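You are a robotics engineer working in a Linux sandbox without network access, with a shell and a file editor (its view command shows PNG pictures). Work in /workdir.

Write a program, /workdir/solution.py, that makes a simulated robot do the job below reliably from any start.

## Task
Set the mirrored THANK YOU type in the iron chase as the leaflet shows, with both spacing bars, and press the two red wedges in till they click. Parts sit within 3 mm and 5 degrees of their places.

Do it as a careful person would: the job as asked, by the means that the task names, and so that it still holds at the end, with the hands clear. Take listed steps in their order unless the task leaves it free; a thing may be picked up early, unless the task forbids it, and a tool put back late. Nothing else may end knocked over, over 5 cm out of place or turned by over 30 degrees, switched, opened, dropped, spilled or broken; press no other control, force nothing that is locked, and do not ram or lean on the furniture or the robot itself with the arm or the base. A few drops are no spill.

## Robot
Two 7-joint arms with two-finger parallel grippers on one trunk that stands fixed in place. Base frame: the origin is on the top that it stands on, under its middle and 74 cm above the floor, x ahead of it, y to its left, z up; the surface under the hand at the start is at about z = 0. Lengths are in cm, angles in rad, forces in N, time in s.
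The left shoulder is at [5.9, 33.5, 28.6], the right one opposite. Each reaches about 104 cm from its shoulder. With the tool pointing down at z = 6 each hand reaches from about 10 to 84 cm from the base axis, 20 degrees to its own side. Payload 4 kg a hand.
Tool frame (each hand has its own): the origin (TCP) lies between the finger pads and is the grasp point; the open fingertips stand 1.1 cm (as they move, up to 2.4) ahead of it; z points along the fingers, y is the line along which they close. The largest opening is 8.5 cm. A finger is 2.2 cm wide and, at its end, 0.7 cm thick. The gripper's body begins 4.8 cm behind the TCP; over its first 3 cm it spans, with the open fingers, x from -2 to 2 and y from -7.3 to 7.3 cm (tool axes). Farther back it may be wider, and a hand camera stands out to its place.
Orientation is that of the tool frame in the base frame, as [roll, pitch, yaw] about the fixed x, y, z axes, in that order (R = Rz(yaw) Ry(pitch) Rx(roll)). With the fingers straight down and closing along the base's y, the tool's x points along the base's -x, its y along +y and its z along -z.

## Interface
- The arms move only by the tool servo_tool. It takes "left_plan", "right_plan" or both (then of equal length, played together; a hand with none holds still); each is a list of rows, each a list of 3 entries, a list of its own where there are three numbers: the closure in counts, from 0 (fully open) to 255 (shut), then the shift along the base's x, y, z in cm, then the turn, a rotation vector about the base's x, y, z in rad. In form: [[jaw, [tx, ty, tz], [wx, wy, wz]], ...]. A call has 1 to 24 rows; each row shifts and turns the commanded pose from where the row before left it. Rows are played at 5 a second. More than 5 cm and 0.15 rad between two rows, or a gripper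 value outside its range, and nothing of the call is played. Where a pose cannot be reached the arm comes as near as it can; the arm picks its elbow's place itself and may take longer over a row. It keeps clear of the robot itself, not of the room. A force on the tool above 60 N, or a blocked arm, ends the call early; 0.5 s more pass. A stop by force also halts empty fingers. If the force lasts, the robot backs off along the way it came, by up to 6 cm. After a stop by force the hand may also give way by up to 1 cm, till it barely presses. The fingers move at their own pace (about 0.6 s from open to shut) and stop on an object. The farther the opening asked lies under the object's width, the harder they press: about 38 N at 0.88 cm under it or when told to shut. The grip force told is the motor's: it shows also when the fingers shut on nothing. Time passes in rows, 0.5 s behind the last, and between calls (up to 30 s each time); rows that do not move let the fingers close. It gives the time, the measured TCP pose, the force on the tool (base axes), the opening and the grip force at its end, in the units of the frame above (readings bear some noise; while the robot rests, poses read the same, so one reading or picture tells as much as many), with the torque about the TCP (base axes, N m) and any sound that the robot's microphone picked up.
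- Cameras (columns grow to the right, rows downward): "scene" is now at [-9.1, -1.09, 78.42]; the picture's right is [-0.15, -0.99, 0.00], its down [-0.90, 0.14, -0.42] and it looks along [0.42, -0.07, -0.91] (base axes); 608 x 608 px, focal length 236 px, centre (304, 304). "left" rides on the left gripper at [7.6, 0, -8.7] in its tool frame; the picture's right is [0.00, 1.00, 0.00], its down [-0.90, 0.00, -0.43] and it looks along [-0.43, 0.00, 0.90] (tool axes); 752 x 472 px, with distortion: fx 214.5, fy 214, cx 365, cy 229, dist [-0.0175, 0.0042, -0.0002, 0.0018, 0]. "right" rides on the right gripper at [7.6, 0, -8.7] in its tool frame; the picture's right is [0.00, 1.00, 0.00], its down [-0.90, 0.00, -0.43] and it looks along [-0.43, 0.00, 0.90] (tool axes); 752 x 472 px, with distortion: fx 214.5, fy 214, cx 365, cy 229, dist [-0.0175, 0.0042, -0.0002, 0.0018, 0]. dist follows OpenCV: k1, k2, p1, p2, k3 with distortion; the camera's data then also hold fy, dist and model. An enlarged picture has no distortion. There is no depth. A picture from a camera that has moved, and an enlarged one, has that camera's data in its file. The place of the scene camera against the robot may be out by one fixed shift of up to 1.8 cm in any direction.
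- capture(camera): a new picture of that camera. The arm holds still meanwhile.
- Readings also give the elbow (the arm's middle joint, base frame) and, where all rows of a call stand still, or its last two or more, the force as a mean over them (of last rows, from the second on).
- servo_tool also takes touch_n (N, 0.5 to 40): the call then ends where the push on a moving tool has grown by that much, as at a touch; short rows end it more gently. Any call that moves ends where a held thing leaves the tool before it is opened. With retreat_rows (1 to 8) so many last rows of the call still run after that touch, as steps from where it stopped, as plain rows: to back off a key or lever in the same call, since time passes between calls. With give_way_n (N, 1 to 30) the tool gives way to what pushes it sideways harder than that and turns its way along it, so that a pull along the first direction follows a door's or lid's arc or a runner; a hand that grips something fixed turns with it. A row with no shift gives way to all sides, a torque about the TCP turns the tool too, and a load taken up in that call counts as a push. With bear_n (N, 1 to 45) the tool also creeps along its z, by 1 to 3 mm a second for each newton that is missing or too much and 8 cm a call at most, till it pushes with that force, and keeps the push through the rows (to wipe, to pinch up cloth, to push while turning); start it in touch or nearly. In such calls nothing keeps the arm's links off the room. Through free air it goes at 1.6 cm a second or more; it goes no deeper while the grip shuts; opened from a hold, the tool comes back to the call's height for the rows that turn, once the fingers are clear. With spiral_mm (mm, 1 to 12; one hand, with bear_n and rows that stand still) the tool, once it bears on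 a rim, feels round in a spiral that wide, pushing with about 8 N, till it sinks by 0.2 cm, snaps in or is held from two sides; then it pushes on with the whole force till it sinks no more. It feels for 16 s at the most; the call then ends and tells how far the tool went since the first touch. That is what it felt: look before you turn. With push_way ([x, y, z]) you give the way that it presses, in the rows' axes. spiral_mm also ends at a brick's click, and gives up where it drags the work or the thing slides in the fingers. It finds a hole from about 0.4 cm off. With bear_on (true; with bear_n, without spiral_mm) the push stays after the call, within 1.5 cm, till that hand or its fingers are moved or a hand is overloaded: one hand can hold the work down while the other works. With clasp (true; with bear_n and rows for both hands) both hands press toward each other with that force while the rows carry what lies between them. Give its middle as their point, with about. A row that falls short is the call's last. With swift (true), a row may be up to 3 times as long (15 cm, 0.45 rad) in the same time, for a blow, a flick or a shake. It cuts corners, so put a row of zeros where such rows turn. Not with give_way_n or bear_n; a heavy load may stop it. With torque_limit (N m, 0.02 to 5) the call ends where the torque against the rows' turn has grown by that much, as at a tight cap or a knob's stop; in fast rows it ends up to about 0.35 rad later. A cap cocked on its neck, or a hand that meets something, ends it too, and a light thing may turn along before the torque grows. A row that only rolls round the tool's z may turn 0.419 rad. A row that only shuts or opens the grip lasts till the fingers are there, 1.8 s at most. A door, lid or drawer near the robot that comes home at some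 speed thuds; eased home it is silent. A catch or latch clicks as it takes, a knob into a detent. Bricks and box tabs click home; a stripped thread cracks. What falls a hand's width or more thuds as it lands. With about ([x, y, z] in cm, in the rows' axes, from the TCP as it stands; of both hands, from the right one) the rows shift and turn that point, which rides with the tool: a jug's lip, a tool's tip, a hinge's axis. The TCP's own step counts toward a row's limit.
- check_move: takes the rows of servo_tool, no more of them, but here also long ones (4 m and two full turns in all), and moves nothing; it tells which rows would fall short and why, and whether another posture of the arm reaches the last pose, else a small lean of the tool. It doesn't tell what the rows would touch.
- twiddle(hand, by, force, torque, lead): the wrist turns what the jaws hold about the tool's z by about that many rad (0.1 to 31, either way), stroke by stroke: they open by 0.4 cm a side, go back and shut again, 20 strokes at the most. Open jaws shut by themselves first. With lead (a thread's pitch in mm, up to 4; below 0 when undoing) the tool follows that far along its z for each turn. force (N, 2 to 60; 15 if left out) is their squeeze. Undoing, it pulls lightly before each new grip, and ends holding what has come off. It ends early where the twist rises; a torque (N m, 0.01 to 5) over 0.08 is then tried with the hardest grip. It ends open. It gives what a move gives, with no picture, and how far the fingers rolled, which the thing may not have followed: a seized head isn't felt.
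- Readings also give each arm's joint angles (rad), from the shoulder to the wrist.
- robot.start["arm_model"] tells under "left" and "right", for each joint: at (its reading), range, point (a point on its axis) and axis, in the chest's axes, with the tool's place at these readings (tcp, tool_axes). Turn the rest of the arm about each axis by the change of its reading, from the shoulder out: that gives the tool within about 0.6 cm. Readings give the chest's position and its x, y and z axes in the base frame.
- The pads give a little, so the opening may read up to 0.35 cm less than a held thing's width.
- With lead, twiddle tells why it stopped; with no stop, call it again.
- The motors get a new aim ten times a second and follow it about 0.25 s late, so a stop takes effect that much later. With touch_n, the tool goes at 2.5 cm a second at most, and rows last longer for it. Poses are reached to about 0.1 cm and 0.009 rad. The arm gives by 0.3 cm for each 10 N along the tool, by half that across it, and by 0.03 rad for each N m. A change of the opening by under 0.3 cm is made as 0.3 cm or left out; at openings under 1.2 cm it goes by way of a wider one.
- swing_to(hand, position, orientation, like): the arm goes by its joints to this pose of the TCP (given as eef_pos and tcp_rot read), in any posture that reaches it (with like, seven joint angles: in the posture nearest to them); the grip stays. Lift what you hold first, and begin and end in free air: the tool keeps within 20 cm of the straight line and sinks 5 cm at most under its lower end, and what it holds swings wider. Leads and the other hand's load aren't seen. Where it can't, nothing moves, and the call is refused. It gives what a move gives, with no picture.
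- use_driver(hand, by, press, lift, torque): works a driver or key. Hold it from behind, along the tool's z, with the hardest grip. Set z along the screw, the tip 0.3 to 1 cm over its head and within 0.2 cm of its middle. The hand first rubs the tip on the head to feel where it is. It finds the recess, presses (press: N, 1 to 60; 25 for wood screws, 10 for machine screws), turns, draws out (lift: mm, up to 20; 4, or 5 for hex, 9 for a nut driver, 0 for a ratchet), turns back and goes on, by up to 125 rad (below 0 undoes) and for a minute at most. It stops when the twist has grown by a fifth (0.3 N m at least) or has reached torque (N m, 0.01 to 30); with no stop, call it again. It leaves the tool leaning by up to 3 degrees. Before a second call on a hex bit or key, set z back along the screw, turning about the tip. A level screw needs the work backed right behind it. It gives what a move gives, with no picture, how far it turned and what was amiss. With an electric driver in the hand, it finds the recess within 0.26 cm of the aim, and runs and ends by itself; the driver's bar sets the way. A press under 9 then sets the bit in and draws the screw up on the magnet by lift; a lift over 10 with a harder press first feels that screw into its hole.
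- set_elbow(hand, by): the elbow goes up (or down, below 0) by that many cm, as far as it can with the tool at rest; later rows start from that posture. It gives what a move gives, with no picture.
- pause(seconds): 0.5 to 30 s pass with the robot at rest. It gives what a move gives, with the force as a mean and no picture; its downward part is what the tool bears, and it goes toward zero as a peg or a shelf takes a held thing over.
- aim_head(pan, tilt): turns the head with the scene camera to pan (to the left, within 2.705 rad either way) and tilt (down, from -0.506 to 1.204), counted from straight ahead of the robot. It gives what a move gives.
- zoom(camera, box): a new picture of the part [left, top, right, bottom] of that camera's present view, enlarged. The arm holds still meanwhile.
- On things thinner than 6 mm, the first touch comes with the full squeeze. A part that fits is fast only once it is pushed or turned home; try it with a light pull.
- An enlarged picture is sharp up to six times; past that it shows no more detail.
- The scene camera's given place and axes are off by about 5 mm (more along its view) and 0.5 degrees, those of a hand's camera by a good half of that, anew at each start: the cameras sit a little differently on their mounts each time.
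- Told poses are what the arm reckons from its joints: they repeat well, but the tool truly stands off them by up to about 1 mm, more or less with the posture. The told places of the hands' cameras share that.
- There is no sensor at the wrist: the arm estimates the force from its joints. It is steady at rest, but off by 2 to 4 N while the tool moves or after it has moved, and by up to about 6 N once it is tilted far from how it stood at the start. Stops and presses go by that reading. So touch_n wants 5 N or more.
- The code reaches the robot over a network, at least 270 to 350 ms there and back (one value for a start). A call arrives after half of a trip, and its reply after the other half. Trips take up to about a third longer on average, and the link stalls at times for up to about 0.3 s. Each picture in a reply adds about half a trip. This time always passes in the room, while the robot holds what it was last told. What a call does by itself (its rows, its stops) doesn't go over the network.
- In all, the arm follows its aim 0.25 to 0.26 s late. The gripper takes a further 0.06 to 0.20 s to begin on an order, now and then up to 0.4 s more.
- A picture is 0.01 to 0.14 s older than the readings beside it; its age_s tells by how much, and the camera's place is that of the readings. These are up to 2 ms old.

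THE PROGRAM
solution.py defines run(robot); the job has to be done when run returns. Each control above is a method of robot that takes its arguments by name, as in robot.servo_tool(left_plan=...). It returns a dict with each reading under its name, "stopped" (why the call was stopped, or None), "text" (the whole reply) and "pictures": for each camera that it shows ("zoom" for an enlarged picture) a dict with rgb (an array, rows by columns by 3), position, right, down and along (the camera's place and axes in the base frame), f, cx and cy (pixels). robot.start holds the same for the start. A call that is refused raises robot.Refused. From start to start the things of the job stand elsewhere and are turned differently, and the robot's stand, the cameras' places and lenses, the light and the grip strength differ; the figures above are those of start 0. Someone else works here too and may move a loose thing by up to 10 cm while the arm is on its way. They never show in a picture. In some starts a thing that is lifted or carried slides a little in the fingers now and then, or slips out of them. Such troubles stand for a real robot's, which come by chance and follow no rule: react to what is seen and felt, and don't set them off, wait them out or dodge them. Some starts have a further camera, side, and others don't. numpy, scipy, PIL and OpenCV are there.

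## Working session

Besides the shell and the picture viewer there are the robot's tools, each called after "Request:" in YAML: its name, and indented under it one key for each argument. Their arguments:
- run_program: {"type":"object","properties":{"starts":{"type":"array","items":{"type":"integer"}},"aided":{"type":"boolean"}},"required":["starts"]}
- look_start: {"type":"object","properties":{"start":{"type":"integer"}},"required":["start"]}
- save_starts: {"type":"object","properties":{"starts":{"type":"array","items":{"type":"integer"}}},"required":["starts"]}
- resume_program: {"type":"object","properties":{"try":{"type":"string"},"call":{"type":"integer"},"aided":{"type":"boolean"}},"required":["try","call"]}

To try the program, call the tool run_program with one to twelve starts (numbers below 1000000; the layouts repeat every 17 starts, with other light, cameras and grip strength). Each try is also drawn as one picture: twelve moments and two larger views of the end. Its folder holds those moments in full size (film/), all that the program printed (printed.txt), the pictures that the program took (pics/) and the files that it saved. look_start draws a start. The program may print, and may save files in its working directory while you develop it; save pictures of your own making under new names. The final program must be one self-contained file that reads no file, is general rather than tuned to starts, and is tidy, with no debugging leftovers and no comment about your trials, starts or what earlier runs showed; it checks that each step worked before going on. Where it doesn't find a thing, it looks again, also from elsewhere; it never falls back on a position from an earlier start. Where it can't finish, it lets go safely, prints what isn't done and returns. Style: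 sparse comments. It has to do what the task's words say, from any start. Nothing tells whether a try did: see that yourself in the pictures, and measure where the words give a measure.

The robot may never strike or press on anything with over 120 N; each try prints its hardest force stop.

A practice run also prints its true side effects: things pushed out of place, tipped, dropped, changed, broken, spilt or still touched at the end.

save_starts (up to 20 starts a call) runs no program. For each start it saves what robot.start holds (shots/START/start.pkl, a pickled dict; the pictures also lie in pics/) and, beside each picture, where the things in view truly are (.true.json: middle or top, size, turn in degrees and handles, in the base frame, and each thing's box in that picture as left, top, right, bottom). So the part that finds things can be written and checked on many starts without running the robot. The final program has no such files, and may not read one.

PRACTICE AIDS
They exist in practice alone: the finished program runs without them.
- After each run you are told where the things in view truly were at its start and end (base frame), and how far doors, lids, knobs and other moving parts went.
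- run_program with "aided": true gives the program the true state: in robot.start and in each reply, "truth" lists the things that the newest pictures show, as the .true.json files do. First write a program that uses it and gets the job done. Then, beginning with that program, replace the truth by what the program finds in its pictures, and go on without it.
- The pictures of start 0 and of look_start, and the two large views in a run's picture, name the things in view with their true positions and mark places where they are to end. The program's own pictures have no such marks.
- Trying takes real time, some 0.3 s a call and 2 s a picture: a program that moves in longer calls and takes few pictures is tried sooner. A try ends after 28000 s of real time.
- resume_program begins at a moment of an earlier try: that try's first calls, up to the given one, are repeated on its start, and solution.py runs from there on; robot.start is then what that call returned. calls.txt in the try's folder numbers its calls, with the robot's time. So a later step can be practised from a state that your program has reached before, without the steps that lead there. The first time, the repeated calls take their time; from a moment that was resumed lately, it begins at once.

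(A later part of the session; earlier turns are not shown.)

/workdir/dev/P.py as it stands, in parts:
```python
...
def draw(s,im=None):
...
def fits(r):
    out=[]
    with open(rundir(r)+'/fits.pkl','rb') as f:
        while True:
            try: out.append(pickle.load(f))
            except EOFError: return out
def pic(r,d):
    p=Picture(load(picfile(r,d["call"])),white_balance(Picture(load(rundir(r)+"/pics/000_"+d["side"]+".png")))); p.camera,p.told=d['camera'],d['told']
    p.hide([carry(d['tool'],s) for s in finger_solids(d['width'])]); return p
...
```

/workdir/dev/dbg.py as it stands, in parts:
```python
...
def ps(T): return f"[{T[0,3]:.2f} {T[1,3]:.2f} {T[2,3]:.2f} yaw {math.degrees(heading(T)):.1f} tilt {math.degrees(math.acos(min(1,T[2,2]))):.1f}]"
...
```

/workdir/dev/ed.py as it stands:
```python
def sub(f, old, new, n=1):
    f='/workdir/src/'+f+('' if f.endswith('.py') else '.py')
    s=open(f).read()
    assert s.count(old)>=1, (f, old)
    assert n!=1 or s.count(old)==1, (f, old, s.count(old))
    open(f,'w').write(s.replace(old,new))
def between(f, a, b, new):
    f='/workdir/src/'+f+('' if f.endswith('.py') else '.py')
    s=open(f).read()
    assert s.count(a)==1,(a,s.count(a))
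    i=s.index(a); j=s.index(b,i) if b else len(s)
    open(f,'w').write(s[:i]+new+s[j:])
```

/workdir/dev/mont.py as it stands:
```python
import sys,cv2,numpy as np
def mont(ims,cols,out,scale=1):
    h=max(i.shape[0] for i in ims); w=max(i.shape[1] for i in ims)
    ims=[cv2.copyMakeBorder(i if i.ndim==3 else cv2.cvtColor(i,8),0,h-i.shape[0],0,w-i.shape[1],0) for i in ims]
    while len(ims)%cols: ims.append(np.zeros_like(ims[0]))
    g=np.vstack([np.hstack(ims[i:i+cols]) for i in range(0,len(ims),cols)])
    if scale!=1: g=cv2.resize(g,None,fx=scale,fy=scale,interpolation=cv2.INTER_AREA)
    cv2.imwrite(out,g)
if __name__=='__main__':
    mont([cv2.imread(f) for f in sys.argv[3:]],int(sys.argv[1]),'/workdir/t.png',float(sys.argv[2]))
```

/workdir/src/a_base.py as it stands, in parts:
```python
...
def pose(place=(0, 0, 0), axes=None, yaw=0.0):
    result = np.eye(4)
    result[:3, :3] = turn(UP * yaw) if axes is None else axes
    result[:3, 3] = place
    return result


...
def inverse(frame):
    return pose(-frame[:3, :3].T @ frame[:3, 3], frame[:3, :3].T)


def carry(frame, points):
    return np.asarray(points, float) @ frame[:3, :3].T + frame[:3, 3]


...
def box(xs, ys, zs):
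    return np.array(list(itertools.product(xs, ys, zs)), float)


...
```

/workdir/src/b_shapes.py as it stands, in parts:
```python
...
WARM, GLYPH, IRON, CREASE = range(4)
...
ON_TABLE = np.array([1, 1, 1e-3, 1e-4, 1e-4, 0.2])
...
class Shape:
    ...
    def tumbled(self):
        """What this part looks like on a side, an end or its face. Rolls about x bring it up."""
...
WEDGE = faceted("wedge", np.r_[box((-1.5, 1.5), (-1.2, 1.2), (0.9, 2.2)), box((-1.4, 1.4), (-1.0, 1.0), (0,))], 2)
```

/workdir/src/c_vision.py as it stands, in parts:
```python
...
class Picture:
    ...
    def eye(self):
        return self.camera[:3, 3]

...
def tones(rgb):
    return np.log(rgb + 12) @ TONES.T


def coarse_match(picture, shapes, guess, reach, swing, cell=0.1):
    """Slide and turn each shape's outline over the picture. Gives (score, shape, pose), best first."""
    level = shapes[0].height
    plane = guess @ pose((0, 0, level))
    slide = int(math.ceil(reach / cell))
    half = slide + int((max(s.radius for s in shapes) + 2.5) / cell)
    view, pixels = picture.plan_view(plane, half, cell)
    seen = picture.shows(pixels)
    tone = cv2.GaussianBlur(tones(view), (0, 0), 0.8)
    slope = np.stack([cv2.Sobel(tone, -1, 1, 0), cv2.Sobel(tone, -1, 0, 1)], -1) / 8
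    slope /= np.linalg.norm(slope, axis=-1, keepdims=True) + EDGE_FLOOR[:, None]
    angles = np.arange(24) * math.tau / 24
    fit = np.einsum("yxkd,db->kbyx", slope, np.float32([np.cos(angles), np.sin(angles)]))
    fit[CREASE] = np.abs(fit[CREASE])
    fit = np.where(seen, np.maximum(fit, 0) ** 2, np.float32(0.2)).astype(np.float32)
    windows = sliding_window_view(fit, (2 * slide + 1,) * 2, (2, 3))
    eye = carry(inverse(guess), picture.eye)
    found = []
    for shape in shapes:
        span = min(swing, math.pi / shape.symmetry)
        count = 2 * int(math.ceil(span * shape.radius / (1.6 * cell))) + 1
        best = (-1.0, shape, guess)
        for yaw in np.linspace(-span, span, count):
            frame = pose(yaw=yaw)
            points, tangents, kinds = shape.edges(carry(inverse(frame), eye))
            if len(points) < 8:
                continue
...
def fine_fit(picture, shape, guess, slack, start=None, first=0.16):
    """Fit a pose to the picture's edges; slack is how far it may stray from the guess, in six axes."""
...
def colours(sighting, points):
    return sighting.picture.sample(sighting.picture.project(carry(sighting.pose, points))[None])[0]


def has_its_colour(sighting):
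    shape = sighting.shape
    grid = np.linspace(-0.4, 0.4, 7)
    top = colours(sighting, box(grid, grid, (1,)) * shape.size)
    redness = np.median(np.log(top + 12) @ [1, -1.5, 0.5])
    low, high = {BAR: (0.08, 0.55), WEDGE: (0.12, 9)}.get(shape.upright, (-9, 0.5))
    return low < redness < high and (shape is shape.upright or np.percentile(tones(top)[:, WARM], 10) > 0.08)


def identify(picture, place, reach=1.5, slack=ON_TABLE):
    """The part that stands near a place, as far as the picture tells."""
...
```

```bash
cd /workdir; for s in 305 310; do echo == $s; grep -E "TROUBLE|ROLL|TUMBLED|stop:|gone|found wedge|ELBOW|close" runs/042_start$s/log.txt | cut -c1-130 | head -110; done
```

```text
== 305
   5   0.0    found wedge [39.63 -5.43 0.00 yaw 61.3 tilt 0.0] 0.97 
   7   0.0    found wedge [45.94 -3.57 0.00 yaw -57.7 tilt 0.0] 0.98 
  85 128.2~   close wedge [39.37 -5.27 0.00 yaw -118.4 tilt 0.0] 1.0
  88 133.8  TROUBLE forced side wedge [43.00 -10.00 3.87 yaw -160.0 tilt 65.9] wrong
  94 145.7  TROUBLE let fall
 103 158.1    found wedge [40.25 -7.88 0.00 yaw 128.2 tilt 0.0] 0.95 TUMBLED [3.  2.2 2.4]
 104 158.1  ROLL wedge [3.  2.2 2.4] ('left', 1, -0.75) [40.25 -7.88 0.00 yaw 128.2 tilt 0.0] 4.0
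 110 168.6    gone ('wedge', 0.6191903948783875)
 110 168.6  TROUBLE the wedge is not where it was
 118 180.4    found wedge [40.27 -7.92 0.00 yaw 128.1 tilt 0.0] 1.0 TUMBLED [3.  2.2 2.4]
 119 180.4  ROLL wedge [3.  2.2 2.4] ('left', 1, 0.75) [40.27 -7.92 0.00 yaw 128.1 tilt 0.0] 6.5
 128 196.2~   close wedge [40.29 -7.93 0.00 yaw 128.3 tilt 0.0] 1.0
 131 201.8  TROUBLE forced wrong roll
 137 201.8  TROUBLE there is no clear way
 143 212.3  ROLL wedge [3.  2.2 2.4] ('left', 1, 0.75) [41.00 -8.00 0.00 yaw 128.5 tilt 0.0] 6.5
 146 214.1~   close wedge [41.03 -7.95 0.00 yaw 128.4 tilt 0.0] 1.0
 167 248.8    found wedge [39.51 -9.03 0.00 yaw -52.4 tilt 0.0] 0.83 
 169 248.8    found wedge [39.37 -8.90 0.49 yaw -53.3 tilt 5.7] 0.95 TUMBLED [3.  2.4 2.2]
 169 248.8  ROLL wedge [3.  2.4 2.2] ('right', 1, -0.6) [39.37 -8.90 0.49 yaw -53.3 tilt 5.7] 11.1
 175 264.3~   close wedge [39.49 -8.96 0.00 yaw -52.5 tilt 0.0] 1.0
 175 264.3  TROUBLE the wedge has moved
 190 288.4~   close wedge [45.69 -3.57 0.00 yaw -57.6 tilt 0.0] 0.98
 194 295.4  TROUBLE-OK upright again
 205 312.9~   close wedge [42.98 -2.00 0.00 yaw -12.6 tilt 0.0] 1.0
 208 318.3  TROUBLE forced rim wedge [13.80 3.25 3.30 yaw 51.5 tilt 0.0] wrong
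 215 330.3  TROUBLE let fall
 226 345.6    found wedge [16.17 9.42 0.00 yaw 84.8 tilt 0.0] 1.0 TUMBLED [3.  2.4 2.2]
 227 345.6  ROLL wedge [3.  2.4 2.2] ('left', 1, -0.75) [16.17 9.42 0.00 yaw -95.2 tilt 0.0] 5.2
 232 355.8~   close wedge [16.20 9.40 0.00 yaw -95.2 tilt 0.0] 1.0
 235 361.1  TROUBLE forced wrong roll
 238 367.9     stop: stopped in row 13 (left hand): the arm was blocked (hand on something outside); the commanded pose is now the
 238 367.9  TROUBLE stopped in row 13 (left hand): the arm was blocked (hand on something outside); the commanded pose is now the 
 246 381.2  ROLL wedge [3.  2.4 2.2] ('left', 1, -0.75) [17.00 10.00 0.00 yaw -50.3 tilt 0.0] 5.2
 250 384.4~   close wedge [16.96 10.03 0.00 yaw -50.1 tilt 0.0] 0.96
 271 418.3    found wedge [24.24 9.06 0.00 yaw 130.0 tilt 0.0] 0.81 TUMBLED [3.  2.2 2.4]
 272 418.3    found wedge [24.27 9.11 0.00 yaw 130.2 tilt 0.0] 0.94 TUMBLED [3.  2.2 2.4]
 272 418.3  ROLL wedge [3.  2.2 2.4] ('left', 1, -0.75) [24.27 9.11 0.00 yaw 130.2 tilt 0.0] 4.0
 279 433.7    gone ('wedge', 0.600583016872406)
 279 433.7  TROUBLE the wedge is not where it was
 289 448.2    found wedge [24.21 9.06 0.00 yaw 129.9 tilt 0.0] 0.99 TUMBLED [3.  2.2 2.4]
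 289 448.2  ROLL wedge [3.  2.2 2.4] ('left', 1, -0.6) [24.21 9.06 0.00 yaw 129.9 tilt 0.0] 7.9
 294 456.2~   close wedge [24.11 9.22 0.19 yaw -46.9 tilt 21.6] 0.75
 294 456.2  TROUBLE the wedge has moved
 302 467.2    found wedge [24.22 9.03 0.00 yaw 130.0 tilt 0.0] 0.99 TUMBLED [3.  2.2 2.4]
 302 467.2  ROLL wedge [3.  2.2 2.4] ('left', 1, -0.45) [24.22 9.03 0.00 yaw 130.0 tilt 0.0] 14.1
 306 474.5~   close wedge [24.21 9.02 0.00 yaw 129.8 tilt 0.0] 0.99
 330 513.0    found wedge [33.41 -1.32 0.00 yaw -50.9 tilt 0.0] 0.84 
 331 513.0    found wedge [33.18 -1.13 -0.04 yaw -51.8 tilt 7.6] 1.0 
 337 526.1~   close wedge [33.38 -1.30 0.00 yaw -51.1 tilt 0.0] 1.0
 340 533.5  TROUBLE-OK upright again
 376 597.4~   close wedge [34.95 -2.05 0.00 yaw -50.3 tilt 0.0] 1.0
 379 603.2  TROUBLE forced side wedge [41.00 -2.00 3.87 yaw -35.9 tilt 65.9] wrong
 386 616.6  TROUBLE let fall
 395 627.8    found wedge [37.27 1.56 0.00 yaw -48.6 tilt 0.0] 0.84 TUMBLED [3.  2.4 2.2]
 396 627.8    found wedge [37.31 1.47 0.00 yaw -48.3 tilt 0.0] 0.87 TUMBLED [3.  2.4 2.2]
 396 627.8  ROLL wedge [3.  2.4 2.2] ('left', 1, -0.75) [37.31 1.47 0.00 yaw -48.3 tilt 0.0] 5.2
 404 646.4~   close wedge [37.37 1.64 0.00 yaw -48.8 tilt 0.0] 0.99
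 407 652.0  TROUBLE forced wrong roll
 410 658.6     stop: stopped in row 8 (left hand): the arm was blocked (upper arm on something outside); the commanded pose is now
 410 658.6  TROUBLE stopped in row 8 (left hand): the arm was blocked (upper arm on something outside); the commanded pose is now 
 425 687.2  ROLL wedge [3.  2.4 2.2] ('left', 1, -0.75) [25.00 6.00 0.00 yaw -49.4 tilt 0.0] 5.2
 433 699.9~   close wedge [25.04 6.05 0.00 yaw -49.2 tilt 0.0] 0.97
 454 733.4    found wedge [26.20 6.97 0.00 yaw 130.9 tilt 0.0] 0.78 TUMBLED [3.  2.2 2.4]
 455 733.4    found wedge [26.24 7.02 0.00 yaw 131.1 tilt 0.0] 0.94 TUMBLED [3.  2.2 2.4]
 455 733.4  ROLL wedge [3.  2.2 2.4] ('left', 1, -0.75) [26.24 7.02 0.00 yaw 131.1 tilt 0.0] 4.0
 460 746.0    gone ('wedge', 0.6134968996047974)
 460 746.0  TROUBLE the wedge is not where it was
 469 759.2    found wedge [26.19 6.96 0.00 yaw 130.7 tilt 0.0] 0.99 TUMBLED [3.  2.2 2.4]
 469 759.2  ROLL wedge [3.  2.2 2.4] ('left', 1, -0.6) [26.19 6.96 0.00 yaw 130.7 tilt 0.0] 7.9
 474 767.4~   close wedge [26.34 6.93 0.10 yaw -52.1 tilt 21.4] 0.75
 474 767.4  TROUBLE the wedge has moved
 482 778.4    found wedge [26.17 7.00 0.00 yaw 130.8 tilt 0.0] 0.98 TUMBLED [3.  2.2 2.4]
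 482 778.4  ROLL wedge [3.  2.2 2.4] ('left', 1, -0.75) [26.17 7.00 0.00 yaw 130.8 tilt 0.0] 14.0
 487 787.4    gone ('wedge', 0.5982008576393127)
 487 787.4  TROUBLE the wedge is not where it was
 496 800.9    found wedge [26.20 6.99 0.00 yaw 130.9 tilt 0.0] 0.99 TUMBLED [3.  2.2 2.4]
 496 800.9  ROLL wedge [3.  2.2 2.4] ('left', 1, -0.45) [26.20 6.99 0.00 yaw 130.9 tilt 0.0] 16.1
 500 808.3~   close wedge [26.22 7.01 0.00 yaw 130.8 tilt 0.0] 0.98
 524 848.2    found wedge [33.62 -1.18 0.00 yaw -49.3 tilt 0.0] 0.83 
 525 848.2    found wedge [33.45 -1.01 -0.16 yaw -50.0 tilt 5.3] 1.0 
 532 866.4~   close wedge [33.61 -1.17 0.00 yaw -49.3 tilt 0.0] 1.0
 536 875.3  TROUBLE-OK upright again
 548 892.9~   close wedge [34.94 -2.01 0.00 yaw -49.2 tilt 0.0] 0.87
 551 898.3  TROUBLE forced rim wedge [26.96 -10.19 3.30 yaw -1.9 tilt 0.0] 
 556 906.8  TROUBLE let fall
 565 918.5    found wedge [30.10 -10.00 0.00 yaw -103.3 tilt 0.0] 0.89 TUMBLED [2.4 2.2 3. ]
 565 918.5  ROLL wedge [2.4 2.2 3. ] ('left', 1, -0.75) [30.10 -10.00 0.00 yaw -103.3 tilt 0.0] 3.2
 572 932.8~   close wedge [30.10 -9.99 0.00 yaw -103.2 tilt 0.0] 0.95
 588 955.8    found wedge [31.24 -9.60 0.00 yaw -13.3 tilt 0.0] 0.98 
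 591 961.3~   close wedge [31.27 -9.61 0.00 yaw -13.3 tilt 0.0] 1.0
 594 966.9  TROUBLE-OK upright again
 605 983.2~   close wedge [32.97 -12.03 0.00 yaw -13.2 tilt 0.0] 1.0
 608 988.9  TROUBLE forced rim wedge [27.10 -9.18 3.30 yaw -12.3 tilt 0.0] 
 612 995.3  TROUBLE let fall
 6181001.4    found wedge [31.01 -10.22 0.00 yaw -14.1 tilt 0.0] 0.88 TUMBLED [3.  2.4 2.2]
 6201001.4  ROLL wedge [3.  2.4 2.2] ('right', 1, -0.75) [31.01 -10.22 0.00 yaw -14.1 tilt 0.0] 5.2
 6291019.5~   close wedge [31.02 -10.20 0.00 yaw -14.2 tilt 0.0] 1.0
 6471047.1    found wedge [31.46 -5.63 0.00 yaw -104.2 tilt 0.0] 0.9 TUMBLED [3.  2.2 2.4]
 6471047.1  ROLL wedge [3.  2.2 2.4] ('left', 1, -0.75) [31.46 -5.63 0.00 yaw -104.2 tilt 0.0] 4.0
 6531059.8    gone ('wedge', 0.6206896305084229)
 6531059.8  TROUBLE the wedge is not where it was
 6601069.3    found wedge [31.45 -5.61 0.00 yaw -104.4 tilt 0.0] 0.9 TUMBLED [3.  2.2 2.4]
 6601069.3  ROLL wedge [3.  2.2 2.4] ('right', 1, -0.75) [31.45 -5.61 0.00 yaw -104.4 tilt 0.0] 4.0
 6681084.5    gone ('wedge', 0.6131933927536011)
 6681084.5  TROUBLE the wedge is not where it was
 6761096.5    found wedge [31.46 -5.64 0.00 yaw -104.3 tilt 0.0] 0.92 TUMBLED [3.  2.2 2.4]
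 6761096.5  ROLL wedge [3.  2.2 2.4] ('left', 1, -0.6) [31.46 -5.64 0.00 yaw -104.3 tilt 0.0] 7.9
 6831111.1~   close wedge [32.22 -5.71 0.24 yaw 72.2 tilt 11.1] 0.72
 6831111.1  TROUBLE the wedge has moved
 6911121.9    found wedge [31.46 -5.57 0.00 yaw -104.4 tilt 0.0] 0.9 TUMBLED [3.  2.2 2.4]
== 310
   4   0.0    found wedge [31.63 -19.41 0.00 yaw 8.0 tilt 0.0] 0.94 
   5   0.0    found wedge [48.33 1.29 0.00 yaw 61.3 tilt 0.0] 0.98 
  76 120.2~   close wedge [31.51 -19.20 0.00 yaw 7.9 tilt 0.0] 1.0
  80 127.3  TROUBLE forced side wedge [25.00 -20.00 3.87 yaw 4.8 tilt 65.9] 
  89 143.6  TROUBLE let fall
 100 158.8    found wedge [19.95 -20.73 0.00 yaw 2.7 tilt 0.0] 0.94 TUMBLED [3.  2.4 2.2]
 100 158.8  ROLL wedge [3.  2.4 2.2] ('right', 1, -0.75) [19.95 -20.73 0.00 yaw 2.7 tilt 0.0] 5.2
 110 180.8~   close wedge [19.87 -20.52 0.00 yaw 2.3 tilt 0.0] 1.0
 125 205.7    found wedge [19.88 1.40 0.00 yaw 46.7 tilt 0.0] 0.99 TUMBLED [3.  2.2 2.4]
 126 205.7  ROLL wedge [3.  2.2 2.4] ('right', 1, -0.75) [19.88 1.40 0.00 yaw 46.7 tilt 0.0] 4.0
 130 213.9~   close wedge [19.50 1.16 -0.15 yaw -131.9 tilt 11.3] 0.57
 130 213.9  TROUBLE the wedge has moved
 137 223.9    found wedge [19.88 1.39 0.00 yaw 46.6 tilt 0.0] 0.98 TUMBLED [3.  2.2 2.4]
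 138 223.9  ROLL wedge [3.  2.2 2.4] ('right', 1, -0.6) [19.88 1.39 0.00 yaw 46.6 tilt 0.0] 7.9
 142 231.8~   close wedge [19.77 0.96 0.00 yaw 51.2 tilt 0.0] 0.75
 142 231.8  TROUBLE the wedge has moved
 149 242.0    found wedge [19.89 1.39 0.00 yaw 46.6 tilt 0.0] 1.0 TUMBLED [3.  2.2 2.4]
 150 242.0  ROLL wedge [3.  2.2 2.4] ('right', 1, 0.6) [19.89 1.39 0.00 yaw 46.6 tilt 0.0] 13.9
 157 255.6~   close wedge [20.21 0.91 0.00 yaw 46.6 tilt 0.0] 0.95
 173 283.0    found wedge [20.08 0.82 0.00 yaw 46.3 tilt 0.0] 0.93 
 184 302.7~   close wedge [20.16 0.37 0.00 yaw -132.7 tilt 0.0] 1.0
 187 308.4  TROUBLE-OK upright again
 199 326.8~   close wedge [18.90 1.99 0.00 yaw -132.6 tilt 0.0] 1.0
 202 332.9  TROUBLE forced rim wedge [32.23 -13.54 3.30 yaw -158.1 tilt 0.0] 
 206 340.1  TROUBLE let fall
 216 352.7    found wedge [32.10 -18.25 0.00 yaw 177.9 tilt 0.0] 0.99 TUMBLED [3.  2.2 2.4]
 216 352.7  ROLL wedge [3.  2.2 2.4] ('left', 1, -0.45) [32.10 -18.25 0.00 yaw 177.9 tilt 0.0] 11.2
 221 360.6~   close wedge [32.02 -18.22 0.00 yaw 177.7 tilt 0.0] 0.95
 240 391.8    found wedge [31.00 -17.96 0.00 yaw -92.2 tilt 0.0] 0.98 
 269 443.2    gone None
 269 443.2  TROUBLE the wedge is not where it was
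 275 450.4    found wedge [23.84 -21.15 0.00 yaw 86.4 tilt 0.0] 0.99 
 278 455.4~   close wedge [23.92 -21.33 0.00 yaw -93.6 tilt 0.0] 1.0
 281 461.2  TROUBLE-OK upright again
 298 492.0~   close wedge [22.60 -22.20 0.00 yaw 131.7 tilt 0.0] 0.96
 301 497.7  TROUBLE forced in wedge [32.59 -5.52 3.21 yaw 161.5 tilt 57.3] 
 308 510.4  TROUBLE let fall
 315 518.9    found wedge [32.01 -7.32 0.65 yaw 161.7 tilt 12.3] 0.99 TUMBLED [3.  2.2 2.4]
 315 518.9  ROLL wedge [3.  2.2 2.4] ('left', 1, -0.75) [32.01 -7.32 0.65 yaw 161.7 tilt 12.3] 7.0
 319 527.1~   close wedge [32.03 -7.32 0.82 yaw 161.7 tilt 12.6] 1.0
 337 554.2    found wedge [31.64 -16.06 0.00 yaw -18.3 tilt 0.0] 0.92 
 346 571.9~   close wedge [31.97 -15.77 0.00 yaw -19.1 tilt 0.0] 0.98
 349 577.5  TROUBLE-OK upright again
 360 593.4~   close wedge [33.12 -18.06 0.00 yaw 161.3 tilt 0.0] 1.0
 363 599.1  TROUBLE forced rim wedge [25.11 -7.51 3.30 yaw 161.0 tilt 0.0] wrong
 367 606.6  TROUBLE let fall
 374 615.0    found wedge [21.99 -9.41 0.00 yaw 69.0 tilt 0.0] 0.92 TUMBLED [3.  2.2 2.4]
 374 615.0  ROLL wedge [3.  2.2 2.4] ('left', 1, 0.45) [21.99 -9.41 0.00 yaw 69.0 tilt 0.0] 10.1
 381 630.9~   close wedge [21.80 -9.82 0.00 yaw 69.5 tilt 0.0] 0.99
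 385 638.0  TROUBLE forced wrong roll
 393 651.8     stop: stopped in row 6 (left hand): the force on the tool changed by as much as was asked; the commanded pose now l
 393 651.8  TROUBLE something stands in the way
 404 672.6  ROLL wedge [3.  2.2 2.4] ('left', 1, 0.6) [21.00 -16.00 0.00 yaw 69.6 tilt 0.0] 5.9
 408 677.1~   close wedge [21.03 -16.00 0.00 yaw 69.6 tilt 0.0] 1.0
 425 703.1    found wedge [22.82 -16.72 0.00 yaw 69.7 tilt 0.0] 0.99 
 435 725.0~   close wedge [23.05 -16.39 0.00 yaw -111.0 tilt 0.0] 0.99
 438 730.7  TROUBLE-OK upright again
 456 761.8~   close wedge [22.68 -18.24 0.00 yaw -110.5 tilt 0.0] 1.0
 459 768.1  TROUBLE forced rim wedge [24.49 -1.29 3.30 yaw -137.1 tilt 0.0] wrong
 464 777.2  TROUBLE let fall
 471 785.3    found wedge [17.07 0.46 0.00 yaw -134.3 tilt 0.0] 0.96 TUMBLED [2.4 2.2 3. ]
 471 785.3  ROLL wedge [2.4 2.2 3. ] ('left', 1, -0.75) [17.07 0.46 0.00 yaw -134.3 tilt 0.0] 3.2
 476 793.5~   close wedge [17.13 0.50 0.00 yaw -134.0 tilt 0.0] 0.75
 479 801.1  TROUBLE forced wrong roll
 484 810.8    ELBOW [46.4, 36.41, 39.71] wall 44.0
 485 812.2    ELBOW [46.4, 36.41, 39.71] wall 44.0
 485 812.2  TROUBLE the arm fell short
 488 816.2  TROUBLE in recovery
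 495 827.8  ROLL wedge [2.4 2.2 3. ] ('left', 1, -0.75) [27.00 14.00 0.00 yaw -43.4 tilt 0.0] 3.2
 498 829.8~   close wedge [27.04 13.95 0.00 yaw -43.4 tilt 0.0] 1.0
 514 854.9    found wedge [25.71 12.57 0.00 yaw 46.5 tilt 0.0] 0.97 
 517 859.4~   close wedge [25.72 12.59 0.00 yaw -133.4 tilt 0.0] 1.0
 520 865.2  TROUBLE-OK upright again
```

```bash
cd /workdir; cat dev/m300.py dev/P.py | head -80; ls runs/042_start305/pics | sed -n 1,60p | tr '\n' ' '
```

```text
exec(open('/workdir/dev/P.py').read())
r=rundir(sys.argv[1]); lo,hi=int(sys.argv[2]),int(sys.argv[3])
z=[int(l.split()[0]) for l in open(r+'/calls.txt') if l.split()[-1]=='zoom' and lo<=int(l.split()[0])<=hi]
ims=[]
for c in z:
    im=cv2.resize(cv2.imread(picfile(r,c)),(376,236),interpolation=cv2.INTER_AREA); cv2.putText(im,str(c),(4,20),0,.7,(0,255,255),2); ims.append(im)
while len(ims)%5: ims.append(ims[0]*0)
cv2.imwrite(sys.argv[4],np.vstack([np.hstack(ims[k:k+5]) for k in range(0,len(ims),5)]))
print(z)
import sys,glob,json,pickle,time,os
sys.path.insert(0,'/workdir/dev')
from mont import mont
for _f in sorted(glob.glob('/workdir/src/*.py')):
    exec(compile(open(_f).read(),_f,'exec'))
def load(f):
    p={k:(np.array(v) if isinstance(v,list) else v) for k,v in json.load(open(f[:-4]+'.json')).items()}
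    p['rgb']=cv2.imread(f)[...,::-1].copy(); return p
def draw(s,im=None):
    p=s.picture
    if im is None: im=p.rgb[...,::-1].astype(np.uint8).copy()
    pts,_,k=s.shape.edges(carry(inverse(s.pose),p.eye))
    for u in p.project(carry(s.pose,pts)): cv2.circle(im,tuple(np.int32(u*16+.5)),16,(255,0,255),-1,cv2.LINE_AA,4)
    if s.edges:
        e=edge_errors(p,s.pose,s.edges)
        for u,x in zip(s.edges['pixels'],e):
            if abs(x)<max(.9,.022*p.scale(s.pose[:3,3])): cv2.circle(im,tuple(np.int32(u*16+.5)),20,(255,255,0),-1,cv2.LINE_AA,4)
    return im

exec(open('/workdir/dev/dbg.py').read())
SH=dict(BLOCKS,bar=BAR,wedge=WEDGE,chase=CHASE)
def rundir(r): return glob.glob(f'/workdir/runs/{r}*')[0] if not os.path.isdir(str(r)) else r
def picfile(r,call):
    r=rundir(r)
    z=[int(l.split()[0]) for l in open(r+'/calls.txt') if l.split()[-1] in('zoom','capture')]
    fs=sorted((f for f in glob.glob(r+'/pics/*.png') if not os.path.basename(f).startswith('000') and (f.endswith('zoom.png') or f.endswith('scene.png'))),key=lambda f:int(os.path.basename(f).split('_')[0]))
    return fs[len(fs)-len(z)+z.index(call)]
def fits(r):
    out=[]
    with open(rundir(r)+'/fits.pkl','rb') as f:
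        while True:
            try: out.append(pickle.load(f))
            except EOFError: return out
def pic(r,d):
    p=Picture(load(picfile(r,d["call"])),white_balance(Picture(load(rundir(r)+"/pics/000_"+d["side"]+".png")))); p.camera,p.told=d['camera'],d['told']
    p.hide([carry(d['tool'],s) for s in finger_solids(d['width'])]); return p
def shape_of(d):
    sh=copy.copy(SH[d['name']]); sh.neighbours=[(SH[n],m) for n,m in d['among']]; return sh
def overlay(r,d,p=None):
    p=p or pic(r,d)
    if not d['name']: return p.rgb[...,::-1].astype(np.uint8).copy()
    sh=shape_of(d); s=Sighting(sh,d['pose'],d['support'],p,trace_edges(p,sh,d['pose'],max(1.6,.04*p.scale(d['pose'][:3,3]))))
    im=draw(s); cv2.putText(im,f"{d['call']} {d['name']} {d['support']:.2f}",(5,22),0,.7,(255,255,0),2); return im
000_left.json 000_left.png 000_right.json 000_right.png 000_scene.json 000_scene.png 001_zoom.json 001_zoom.png 002_zoom.json 002_zoom.png 003_zoom.json 003_zoom.png 004_zoom.json 004_zoom.png 005_zoom.json 005_zoom.png 006_zoom.json 006_zoom.png 007_zoom.json 007_zoom.png 009_zoom.json 009_zoom.png 010_zoom.json 010_zoom.png 011_zoom.json 011_zoom.png 012_zoom.json 012_zoom.png 013_zoom.json 013_zoom.png 015_zoom.json 015_zoom.png 016_zoom.json 016_zoom.png 017_zoom.json 017_zoom.png 018_zoom.json 018_zoom.png 019_zoom.json 019_zoom.png 020_zoom.json 020_zoom.png 021_zoom.json 021_zoom.png 023_zoom.json 023_zoom.png 024_zoom.json 024_zoom.png 025_zoom.json 025_zoom.png 026_zoom.json 026_zoom.png 027_zoom.json 027_zoom.png 029_zoom.json 029_zoom.png 030_zoom.json 030_zoom.png 047_zoom.json 047_zoom.png 
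```

```bash
cd /workdir; cat > dev/w5.py <<'E'
exec(open('/workdir/dev/P.py').read())
r='/workdir/runs/042_start305'
F=fits(r); ims=[]
for call,pl in ((110,pose([40.27,-7.92,0],yaw=math.radians(128.1))),(279,pose([24.21,9.06,0],yaw=math.radians(129.9))),(294,pose([24.21,9.06,0],yaw=math.radians(129.9))),(128,pose([40.27,-7.92,0],yaw=math.radians(128.1)))):
    d=[d for d in F if d['call']==call][0]; p=pic(r,d)
    s=fine_fit(p,WEDGE.tumbled[0],pl,ON_TABLE); print(call,s.support,ps(s.pose))
    ims+= [p.rgb[...,::-1].astype(np.uint8).copy(), draw(s)]
cv2.imwrite('/workdir/t.png',np.vstack([np.hstack(ims[k:k+2]) for k in range(0,8,2)]))
E
python3 dev/w5.py
```

```text
110 1.0 [40.29 -7.88 0.00 yaw 128.2 tilt 0.0]
279 1.0 [24.18 9.03 -0.00 yaw 129.9 tilt 0.0]
294 1.0 [24.19 9.10 0.00 yaw 129.9 tilt 0.0]
128 1.0 [40.29 -7.93 0.00 yaw 128.3 tilt 0.0]
```

View /workdir/t.png

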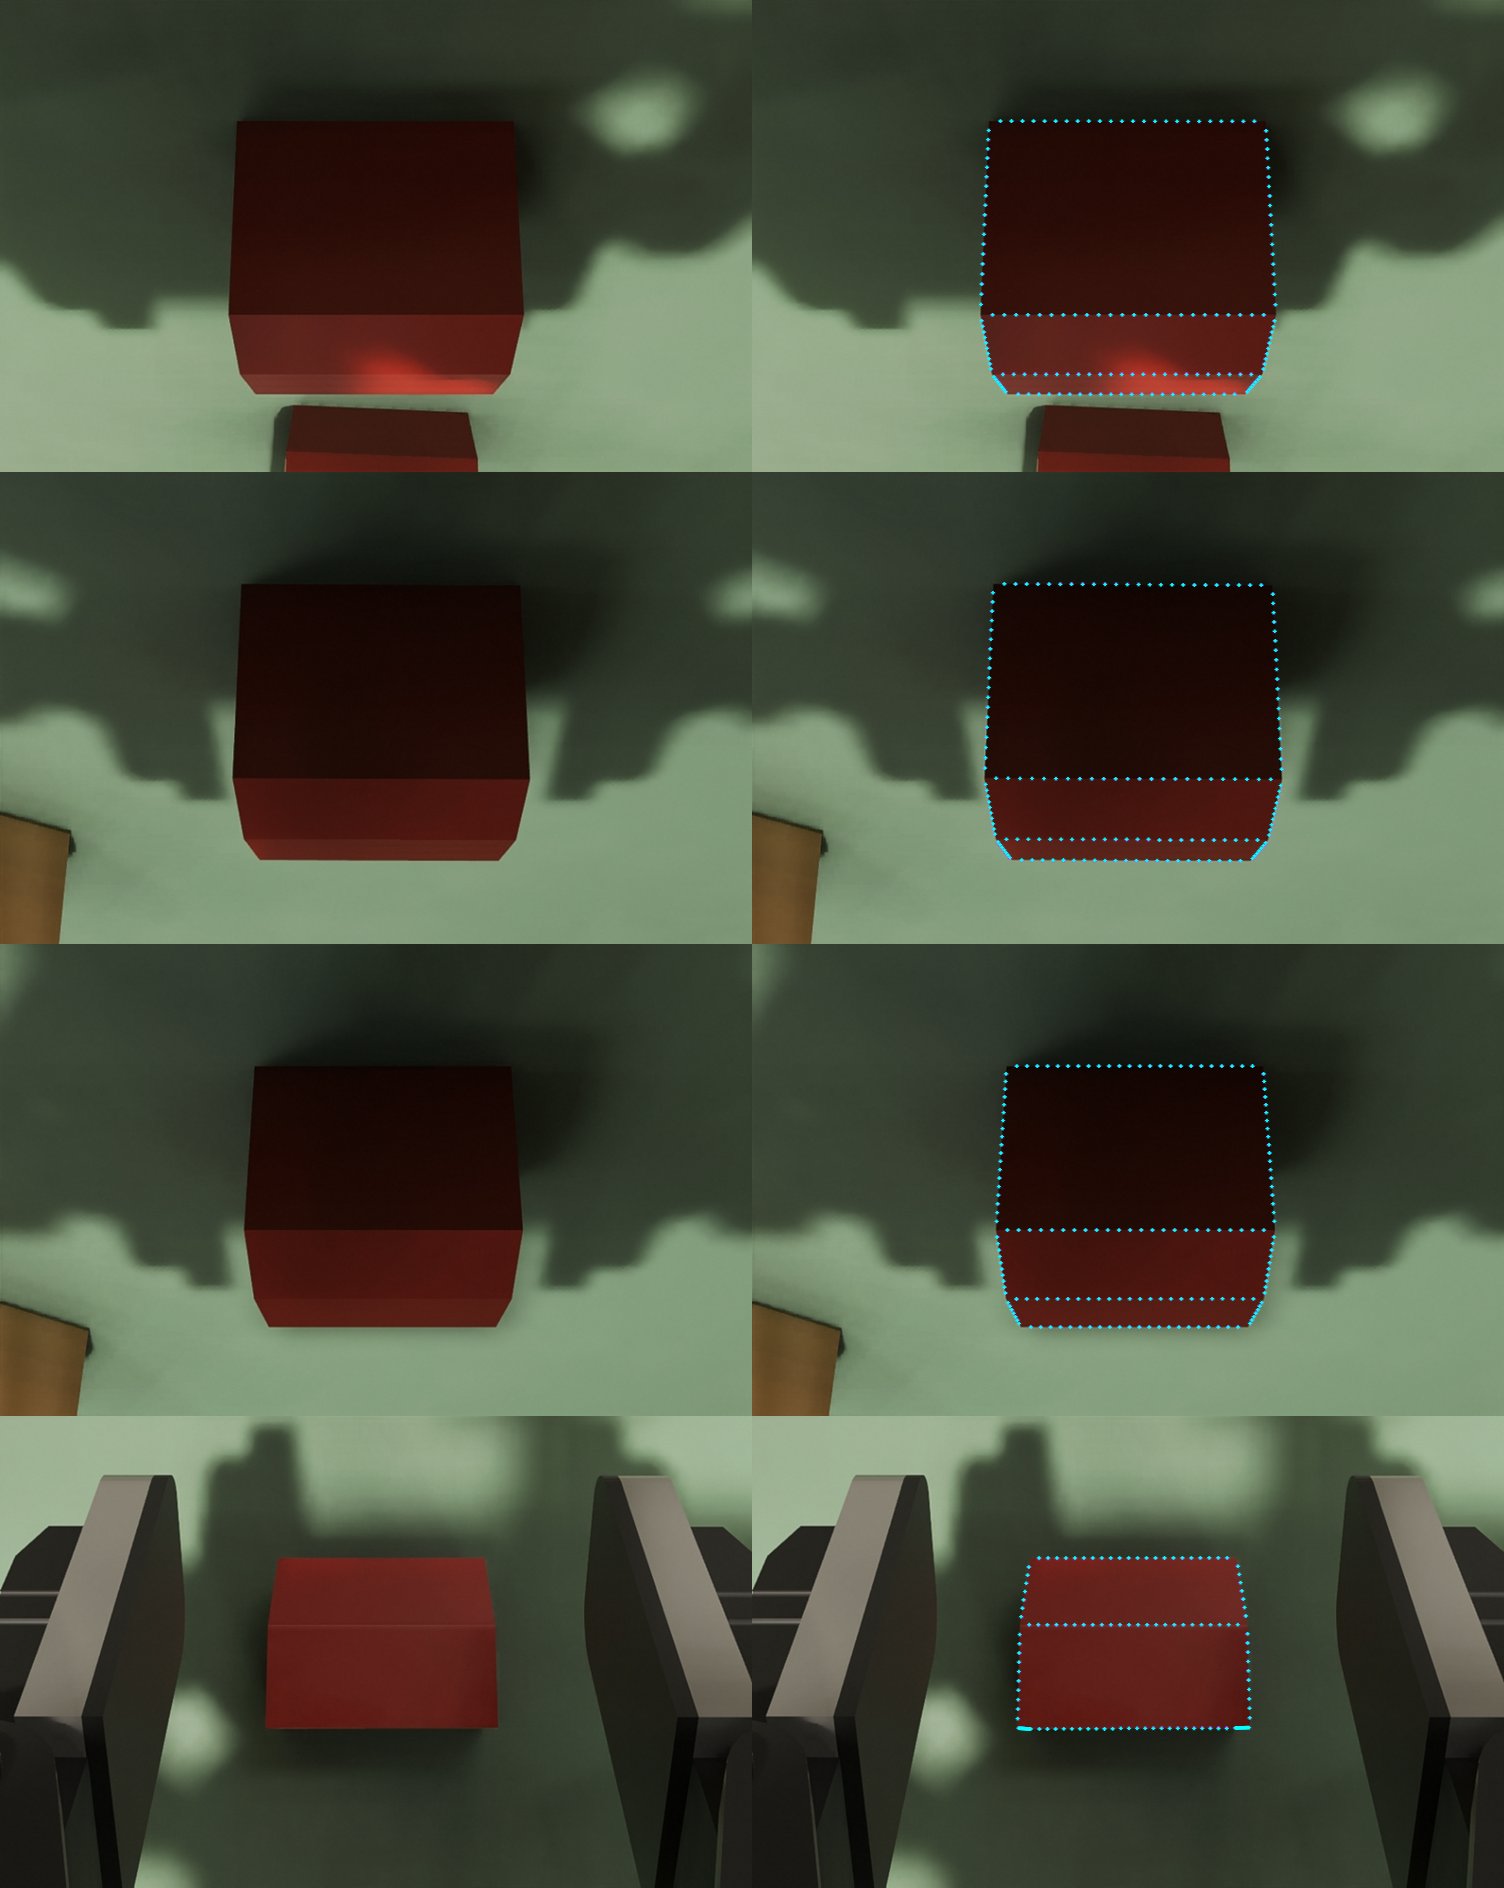

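```bash
cd /workdir; cp -r src src_bak7; cd dev; python3 - <<'E'
from ed import *
sub('c_vision.py','''    level = shapes[0].height
    plane = guess @ pose((0, 0, level))
    slide = int(math.ceil(reach / cell))
    half = slide + int((max(s.radius for s in shapes) + 2.5) / cell)
''','''    level, eye = shapes[0].height, carry(inverse(guess), picture.eye)
    plane = guess @ pose((0, 0, level))
    slide = int(math.ceil(reach / cell))
    skew = np.clip(level * math.hypot(*eye[:2]) / max(eye[2], 1), 2.5, 7)
    half = slide + int((max(s.radius for s in shapes) + skew) / cell)
''')
sub('c_vision.py','''    eye = carry(inverse(guess), picture.eye)
    found = []
''','''    found = []
''')
E
cd ..; cat > dev/w6.py <<'E'
exec(open('/workdir/dev/P.py').read())
LEVEL=0
for run,calls in (('042_start305',(110,279,294,460,474,487,653,668,683)),('042_start310',(130,142)),('042_start303',(144,)),('042_start300',(153,182))):
    r='/workdir/runs/'+run; F=fits(r)
    for call in calls:
        d=[d for d in F if d['call']==call and d['kind']=='identify'][0]; p=pic(r,d)
        s=identify(p,d['guess']); print(run,call,round(d['support'] or 0,2),'->',s and (round(s.support,2),s.shape.size,ps(s.pose)), carry(pose(-d['guess']),p.eye).round(1))
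E
python3 dev/w6.py
```

```text
042_start305 110 0.53 -> (0.53, array([3. , 2.4, 2.2]), '[40.37 -7.82 0.00 yaw -51.9 tilt 0.0]') [-9.8 -7.9  9. ]
042_start305 279 0.58 -> (0.58, array([3. , 2.4, 2.2]), '[24.11 8.95 -0.00 yaw -50.3 tilt 0.0]') [-9.5 -8.1  9. ]
042_start305 294 0.55 -> (0.55, array([3. , 2.4, 2.2]), '[24.12 9.02 0.00 yaw -50.2 tilt 0.0]') [-9.2 -7.8 10.8]
042_start305 460 0.44 -> (0.44, array([3. , 2.4, 2.2]), '[26.17 7.01 -0.00 yaw -49.2 tilt 0.0]') [-9.3 -8.3  9. ]
042_start305 474 0.59 -> (0.59, array([3. , 2.4, 2.2]), '[26.08 6.90 -0.00 yaw -49.3 tilt 0.0]') [-9.1 -7.9 10.8]
042_start305 487 0.56 -> (0.56, array([3. , 2.4, 2.2]), '[26.09 6.87 -0.00 yaw -49.5 tilt 0.0]') [-9.4 -8.3  8.9]
042_start305 653 0.52 -> (0.52, array([3. , 2.4, 2.2]), '[31.34 -5.58 0.00 yaw 75.6 tilt 0.0]') [12.1 -3.   9.1]
042_start305 668 0.54 -> (0.54, array([3. , 2.4, 2.2]), '[31.42 -5.60 -0.00 yaw 75.7 tilt 0.0]') [11.9 -3.2  9. ]
042_start305 683 0.6 -> (0.6, array([3. , 2.4, 2.2]), '[31.61 -5.61 0.00 yaw 75.7 tilt 0.0]') [11.8 -2.9 10.9]
042_start310 130 0.59 -> (0.45, array([3. , 2.4, 2.2]), '[19.45 1.12 -0.00 yaw 46.5 tilt 0.0]') [-9.   8.6  8.8]
042_start310 142 0.73 -> (0.42, array([3. , 2.4, 2.2]), '[19.44 1.11 -0.00 yaw 47.0 tilt 0.0]') [-8.7  8.2 10.6]
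042_start303 144 0.62 -> (0.62, array([3. , 2.4, 2.2]), '[21.31 75.92 0.00 yaw -86.1 tilt 0.0]') [12.7  0.9  9.3]
042_start300 153 0.38 -> (0.38, array([3. , 2.4, 2.2]), '[41.20 48.04 0.00 yaw 19.4 tilt 0.0]') [  3.8 -11.4   9.1]
042_start300 182 0.6 -> (0.6, array([3. , 2.4, 2.2]), '[41.21 47.98 0.00 yaw 19.5 tilt 0.0]') [  3.7 -10.9  11.4]
```

```bash
cd /workdir; cp src_bak7/c_vision.py src/; cat > dev/w7.py <<'E'
exec(open('/workdir/dev/P.py').read())
LEVEL=0
for run,calls in (('042_start305',(110,279,294,653)),('042_start310',(130,142)),('042_start303',(144,))):
    r='/workdir/runs/'+run; F=fits(r)
    for call in calls:
        d=[d for d in F if d['call']==call and d['kind']=='identify'][0]; p=pic(r,d)
        sc,sh,fr=coarse_match(p,[WEDGE.tumbled[0]],pose(d['guess']),1.5,math.pi)[0]
        s=fine_fit(p,sh,fr,ON_TABLE); grid = np.linspace(-0.4, 0.4, 7)
        print(call,round(sc,2),round(s.support,2),has_its_colour(s),[np.percentile(tones(colours(s, box(grid, grid, (z,)) * sh.size))[:, WARM], 10).round(2) for z in (1,.9,.8)])
E
python3 dev/w7.py
```

```text
110 0.84 1.0 False [np.float32(-0.01), np.float32(0.86), np.float32(0.87)]
279 0.83 1.0 False [np.float32(-0.05), np.float32(0.79), np.float32(0.77)]
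294 0.83 1.0 False [np.float32(-0.05), np.float32(0.86), np.float32(0.83)]
653 0.81 0.94 False [np.float32(0.05), np.float32(0.89), np.float32(0.78)]
130 0.76 0.43 False [np.float32(-0.03), np.float32(0.4), np.float32(0.41)]
142 0.79 0.44 False [np.float32(-0.02), np.float32(0.48), np.float32(0.48)]
144 0.84 1.0 False [np.float32(-0.03), np.float32(0.97), np.float32(0.89)]
```

```bash
cd /workdir/dev; python3 - <<'E'
from ed import *
sub('c_vision.py','box(grid, grid, (1,)) * shape.size)','box(grid, grid, (0.9,)) * shape.size)')
E
cd ..; sed -i "s/s=identify(p,d\['guess'\])/s=identify(p,d['guess'],**d['kw'])/" dev/w6.py; python3 dev/w6.py | cut -c1-120; grep -E "TROUBLE|ROLL|gone|PLAN|stop|check|unflip" runs/042_start300/log.txt | sed -n '/^ 378/,$p' | cut -c1-210 | awk 'NR<=24'
```

```text
042_start305 110 0.53 -> (1.0, array([3. , 2.2, 2.4]), '[40.29 -7.88 0.00 yaw 128.2 tilt 0.0]') [-9.8 -7.9  9. ]
042_start305 279 0.58 -> (1.0, array([3. , 2.2, 2.4]), '[24.18 9.03 -0.00 yaw 129.9 tilt 0.0]') [-9.5 -8.1  9. ]
042_start305 294 0.55 -> (1.0, array([3. , 2.2, 2.4]), '[24.19 9.10 0.00 yaw 129.9 tilt 0.0]') [-9.2 -7.8 10.8]
042_start305 460 0.44 -> (1.0, array([3. , 2.2, 2.4]), '[26.09 6.93 -0.00 yaw 130.8 tilt 0.0]') [-9.3 -8.3  9. ]
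042_start305 474 0.59 -> (1.0, array([3. , 2.2, 2.4]), '[26.17 6.95 -0.00 yaw 130.8 tilt 0.0]') [-9.1 -7.9 10.8]
042_start305 487 0.56 -> (1.0, array([3. , 2.2, 2.4]), '[26.15 6.95 -0.00 yaw 130.7 tilt 0.0]') [-9.4 -8.3  8.9]
042_start305 653 0.52 -> (0.94, array([3. , 2.2, 2.4]), '[31.43 -5.60 0.00 yaw -104.4 tilt 0.0]') [12.1 -3.   9.1]
042_start305 668 0.54 -> (0.94, array([3. , 2.2, 2.4]), '[31.52 -5.63 -0.00 yaw -104.3 tilt 0.0]') [11.9 -3.2  9. ]
042_start305 683 0.6 -> (1.0, array([3. , 2.2, 2.4]), '[31.51 -5.60 0.00 yaw -104.3 tilt 0.0]') [11.8 -2.9 10.9]
042_start310 130 0.59 -> (1.0, array([3. , 2.2, 2.4]), '[19.71 0.92 -0.18 yaw 47.1 tilt 0.8]') [-9.   8.6  8.8]
042_start310 142 0.73 -> (1.0, array([3. , 2.2, 2.4]), '[19.69 0.92 -0.20 yaw 47.1 tilt 0.8]') [-8.7  8.2 10.6]
042_start303 144 0.62 -> (1.0, array([3. , 2.2, 2.4]), '[21.41 75.92 0.00 yaw -86.0 tilt 0.0]') [12.7  0.9  9.3]
042_start300 153 0.38 -> (0.75, array([3. , 2.2, 2.4]), '[41.19 48.15 0.00 yaw -161.2 tilt 0.0]') [  3.8 -11.4   9.1]
042_start300 182 0.6 -> (0.97, array([3. , 2.2, 2.4]), '[41.19 48.08 0.00 yaw -160.6 tilt 0.0]') [  3.7 -10.9  11.4]
 378 583.5  ROLL wedge [3.  2.4 2.2] ('left', 1, -0.75) [39.00 44.00 0.00 yaw -23.2 tilt 0.0] 5.2
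 386 592.6     check: left hand would fall short: row 19, 20, 21, 22, 23, 24 (row 19: joint 6, 7 at its end (1 is at the shoulder); short by 0.2 cm and 0.105 rad; another posture of the arm reaches the last pos
 387 592.6     check: left hand would fall short: row 21, 22, 23, 24 (row 21: joint 6, 7 at its end (1 is at the shoulder); short by 0.2 cm and 0.105 rad; another posture of the arm reaches the last pose)
 388 592.6     check: left hand would fall short: row 16, 17, 18, 19, 20, 21, 22, 23, 24 (row 16: joint 6, 7 at its end (1 is at the shoulder); short by 0.4 cm and 0.157 rad; another posture of the arm reaches 
 389 592.6     check: left hand would fall short: row 18, 19, 20, 21, 22, 23, 24 (row 18: joint 6, 7 at its end (1 is at the shoulder); short by 0.2 cm and 0.175 rad; another posture of the arm reaches the last
 390 592.6     check: left hand would fall short: row 19, 20, 21, 22, 23, 24 (row 19: joint 6, 7 at its end (1 is at the shoulder); short by 0.3 cm and 0.157 rad; another posture of the arm reaches the last pos
 391 592.6     check: left hand would fall short: row 20, 21, 22, 23, 24 (row 20: joint 6, 7 at its end (1 is at the shoulder); short by 0.3 cm and 0.175 rad; another posture of the arm reaches the last pose)
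 391 592.6  TROUBLE there is no clear way
 398 604.7  ROLL wedge [3.  2.4 2.2] ('left', 1, -0.75) [39.00 44.00 0.00 yaw -23.0 tilt 0.0] 5.2
 406 613.6     check: left hand would fall short: row 20, 21, 22, 23, 24 (row 20: joint 6, 7 at its end (1 is at the shoulder); short by 0.2 cm and 0.105 rad; another posture of the arm reaches the last pose)
 407 613.6     check: left hand would fall short: row 21, 22, 23, 24 (row 21: joint 6, 7 at its end (1 is at the shoulder); short by 0.2 cm and 0.105 rad; another posture of the arm reaches the last pose)
 408 613.6     check: left hand would fall short: row 17, 18, 19, 20, 21, 22, 23, 24 (row 17: joint 6, 7 at its end (1 is at the shoulder); short by 0.6 cm and 0.279 rad; another posture of the arm reaches the 
 409 613.6     check: left hand would fall short: row 18, 19, 20, 21, 22, 23, 24 (row 18: joint 6, 7 at its end (1 is at the shoulder); short by 0.1 cm and 0.052 rad; another posture of the arm reaches the last
 410 613.6     check: left hand would fall short: row 19, 20, 21, 22, 23, 24 (row 19: joint 6, 7 at its end (1 is at the shoulder); short by 0.3 cm and 0.157 rad; another posture of the arm reaches the last pos
 411 613.6     check: left hand would fall short: row 20, 21, 22, 23, 24 (row 20: joint 6, 7 at its end (1 is at the shoulder); short by 0.3 cm and 0.175 rad; another posture of the arm reaches the last pose)
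 411 613.6  TROUBLE there is no clear way
 418 626.2  ROLL wedge [3.  2.4 2.2] ('left', 1, -0.75) [39.00 44.00 0.00 yaw -23.0 tilt 0.0] 5.2
 426 635.2     check: left hand would fall short: row 19, 20, 21, 22, 23, 24 (row 19: joint 6, 7 at its end (1 is at the shoulder); short by 0.3 cm and 0.122 rad; another posture of the arm reaches the last pos
 427 635.2     check: left hand would fall short: row 21, 22, 23, 24 (row 21: joint 6, 7 at its end (1 is at the shoulder); short by 0.3 cm and 0.122 rad; another posture of the arm reaches the last pose)
 428 635.2     check: left hand would fall short: row 16, 17, 18, 19, 20, 21, 22, 23, 24 (row 16: joint 6, 7 at its end (1 is at the shoulder); short by 0.4 cm and 0.209 rad; another posture of the arm reaches 
 429 635.2     check: left hand would fall short: row 18, 19, 20, 21, 22, 23, 24 (row 18: joint 6, 7 at its end (1 is at the shoulder); short by 0.3 cm and 0.192 rad; another posture of the arm reaches the last
 430 635.2     check: left hand would fall short: row 18, 19, 20, 21, 22, 23, 24 (row 18: joint 6, 7 at its end (1 is at the shoulder); short by 0.1 cm and 0.052 rad; another posture of the arm reaches the last
 431 635.2     check: left hand would fall short: row 20, 21, 22, 23, 24 (row 20: joint 6, 7 at its end (1 is at the shoulder); short by 0.4 cm and 0.192 rad; another posture of the arm reaches the last pose)
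 431 635.2  TROUBLE there is no clear way
```

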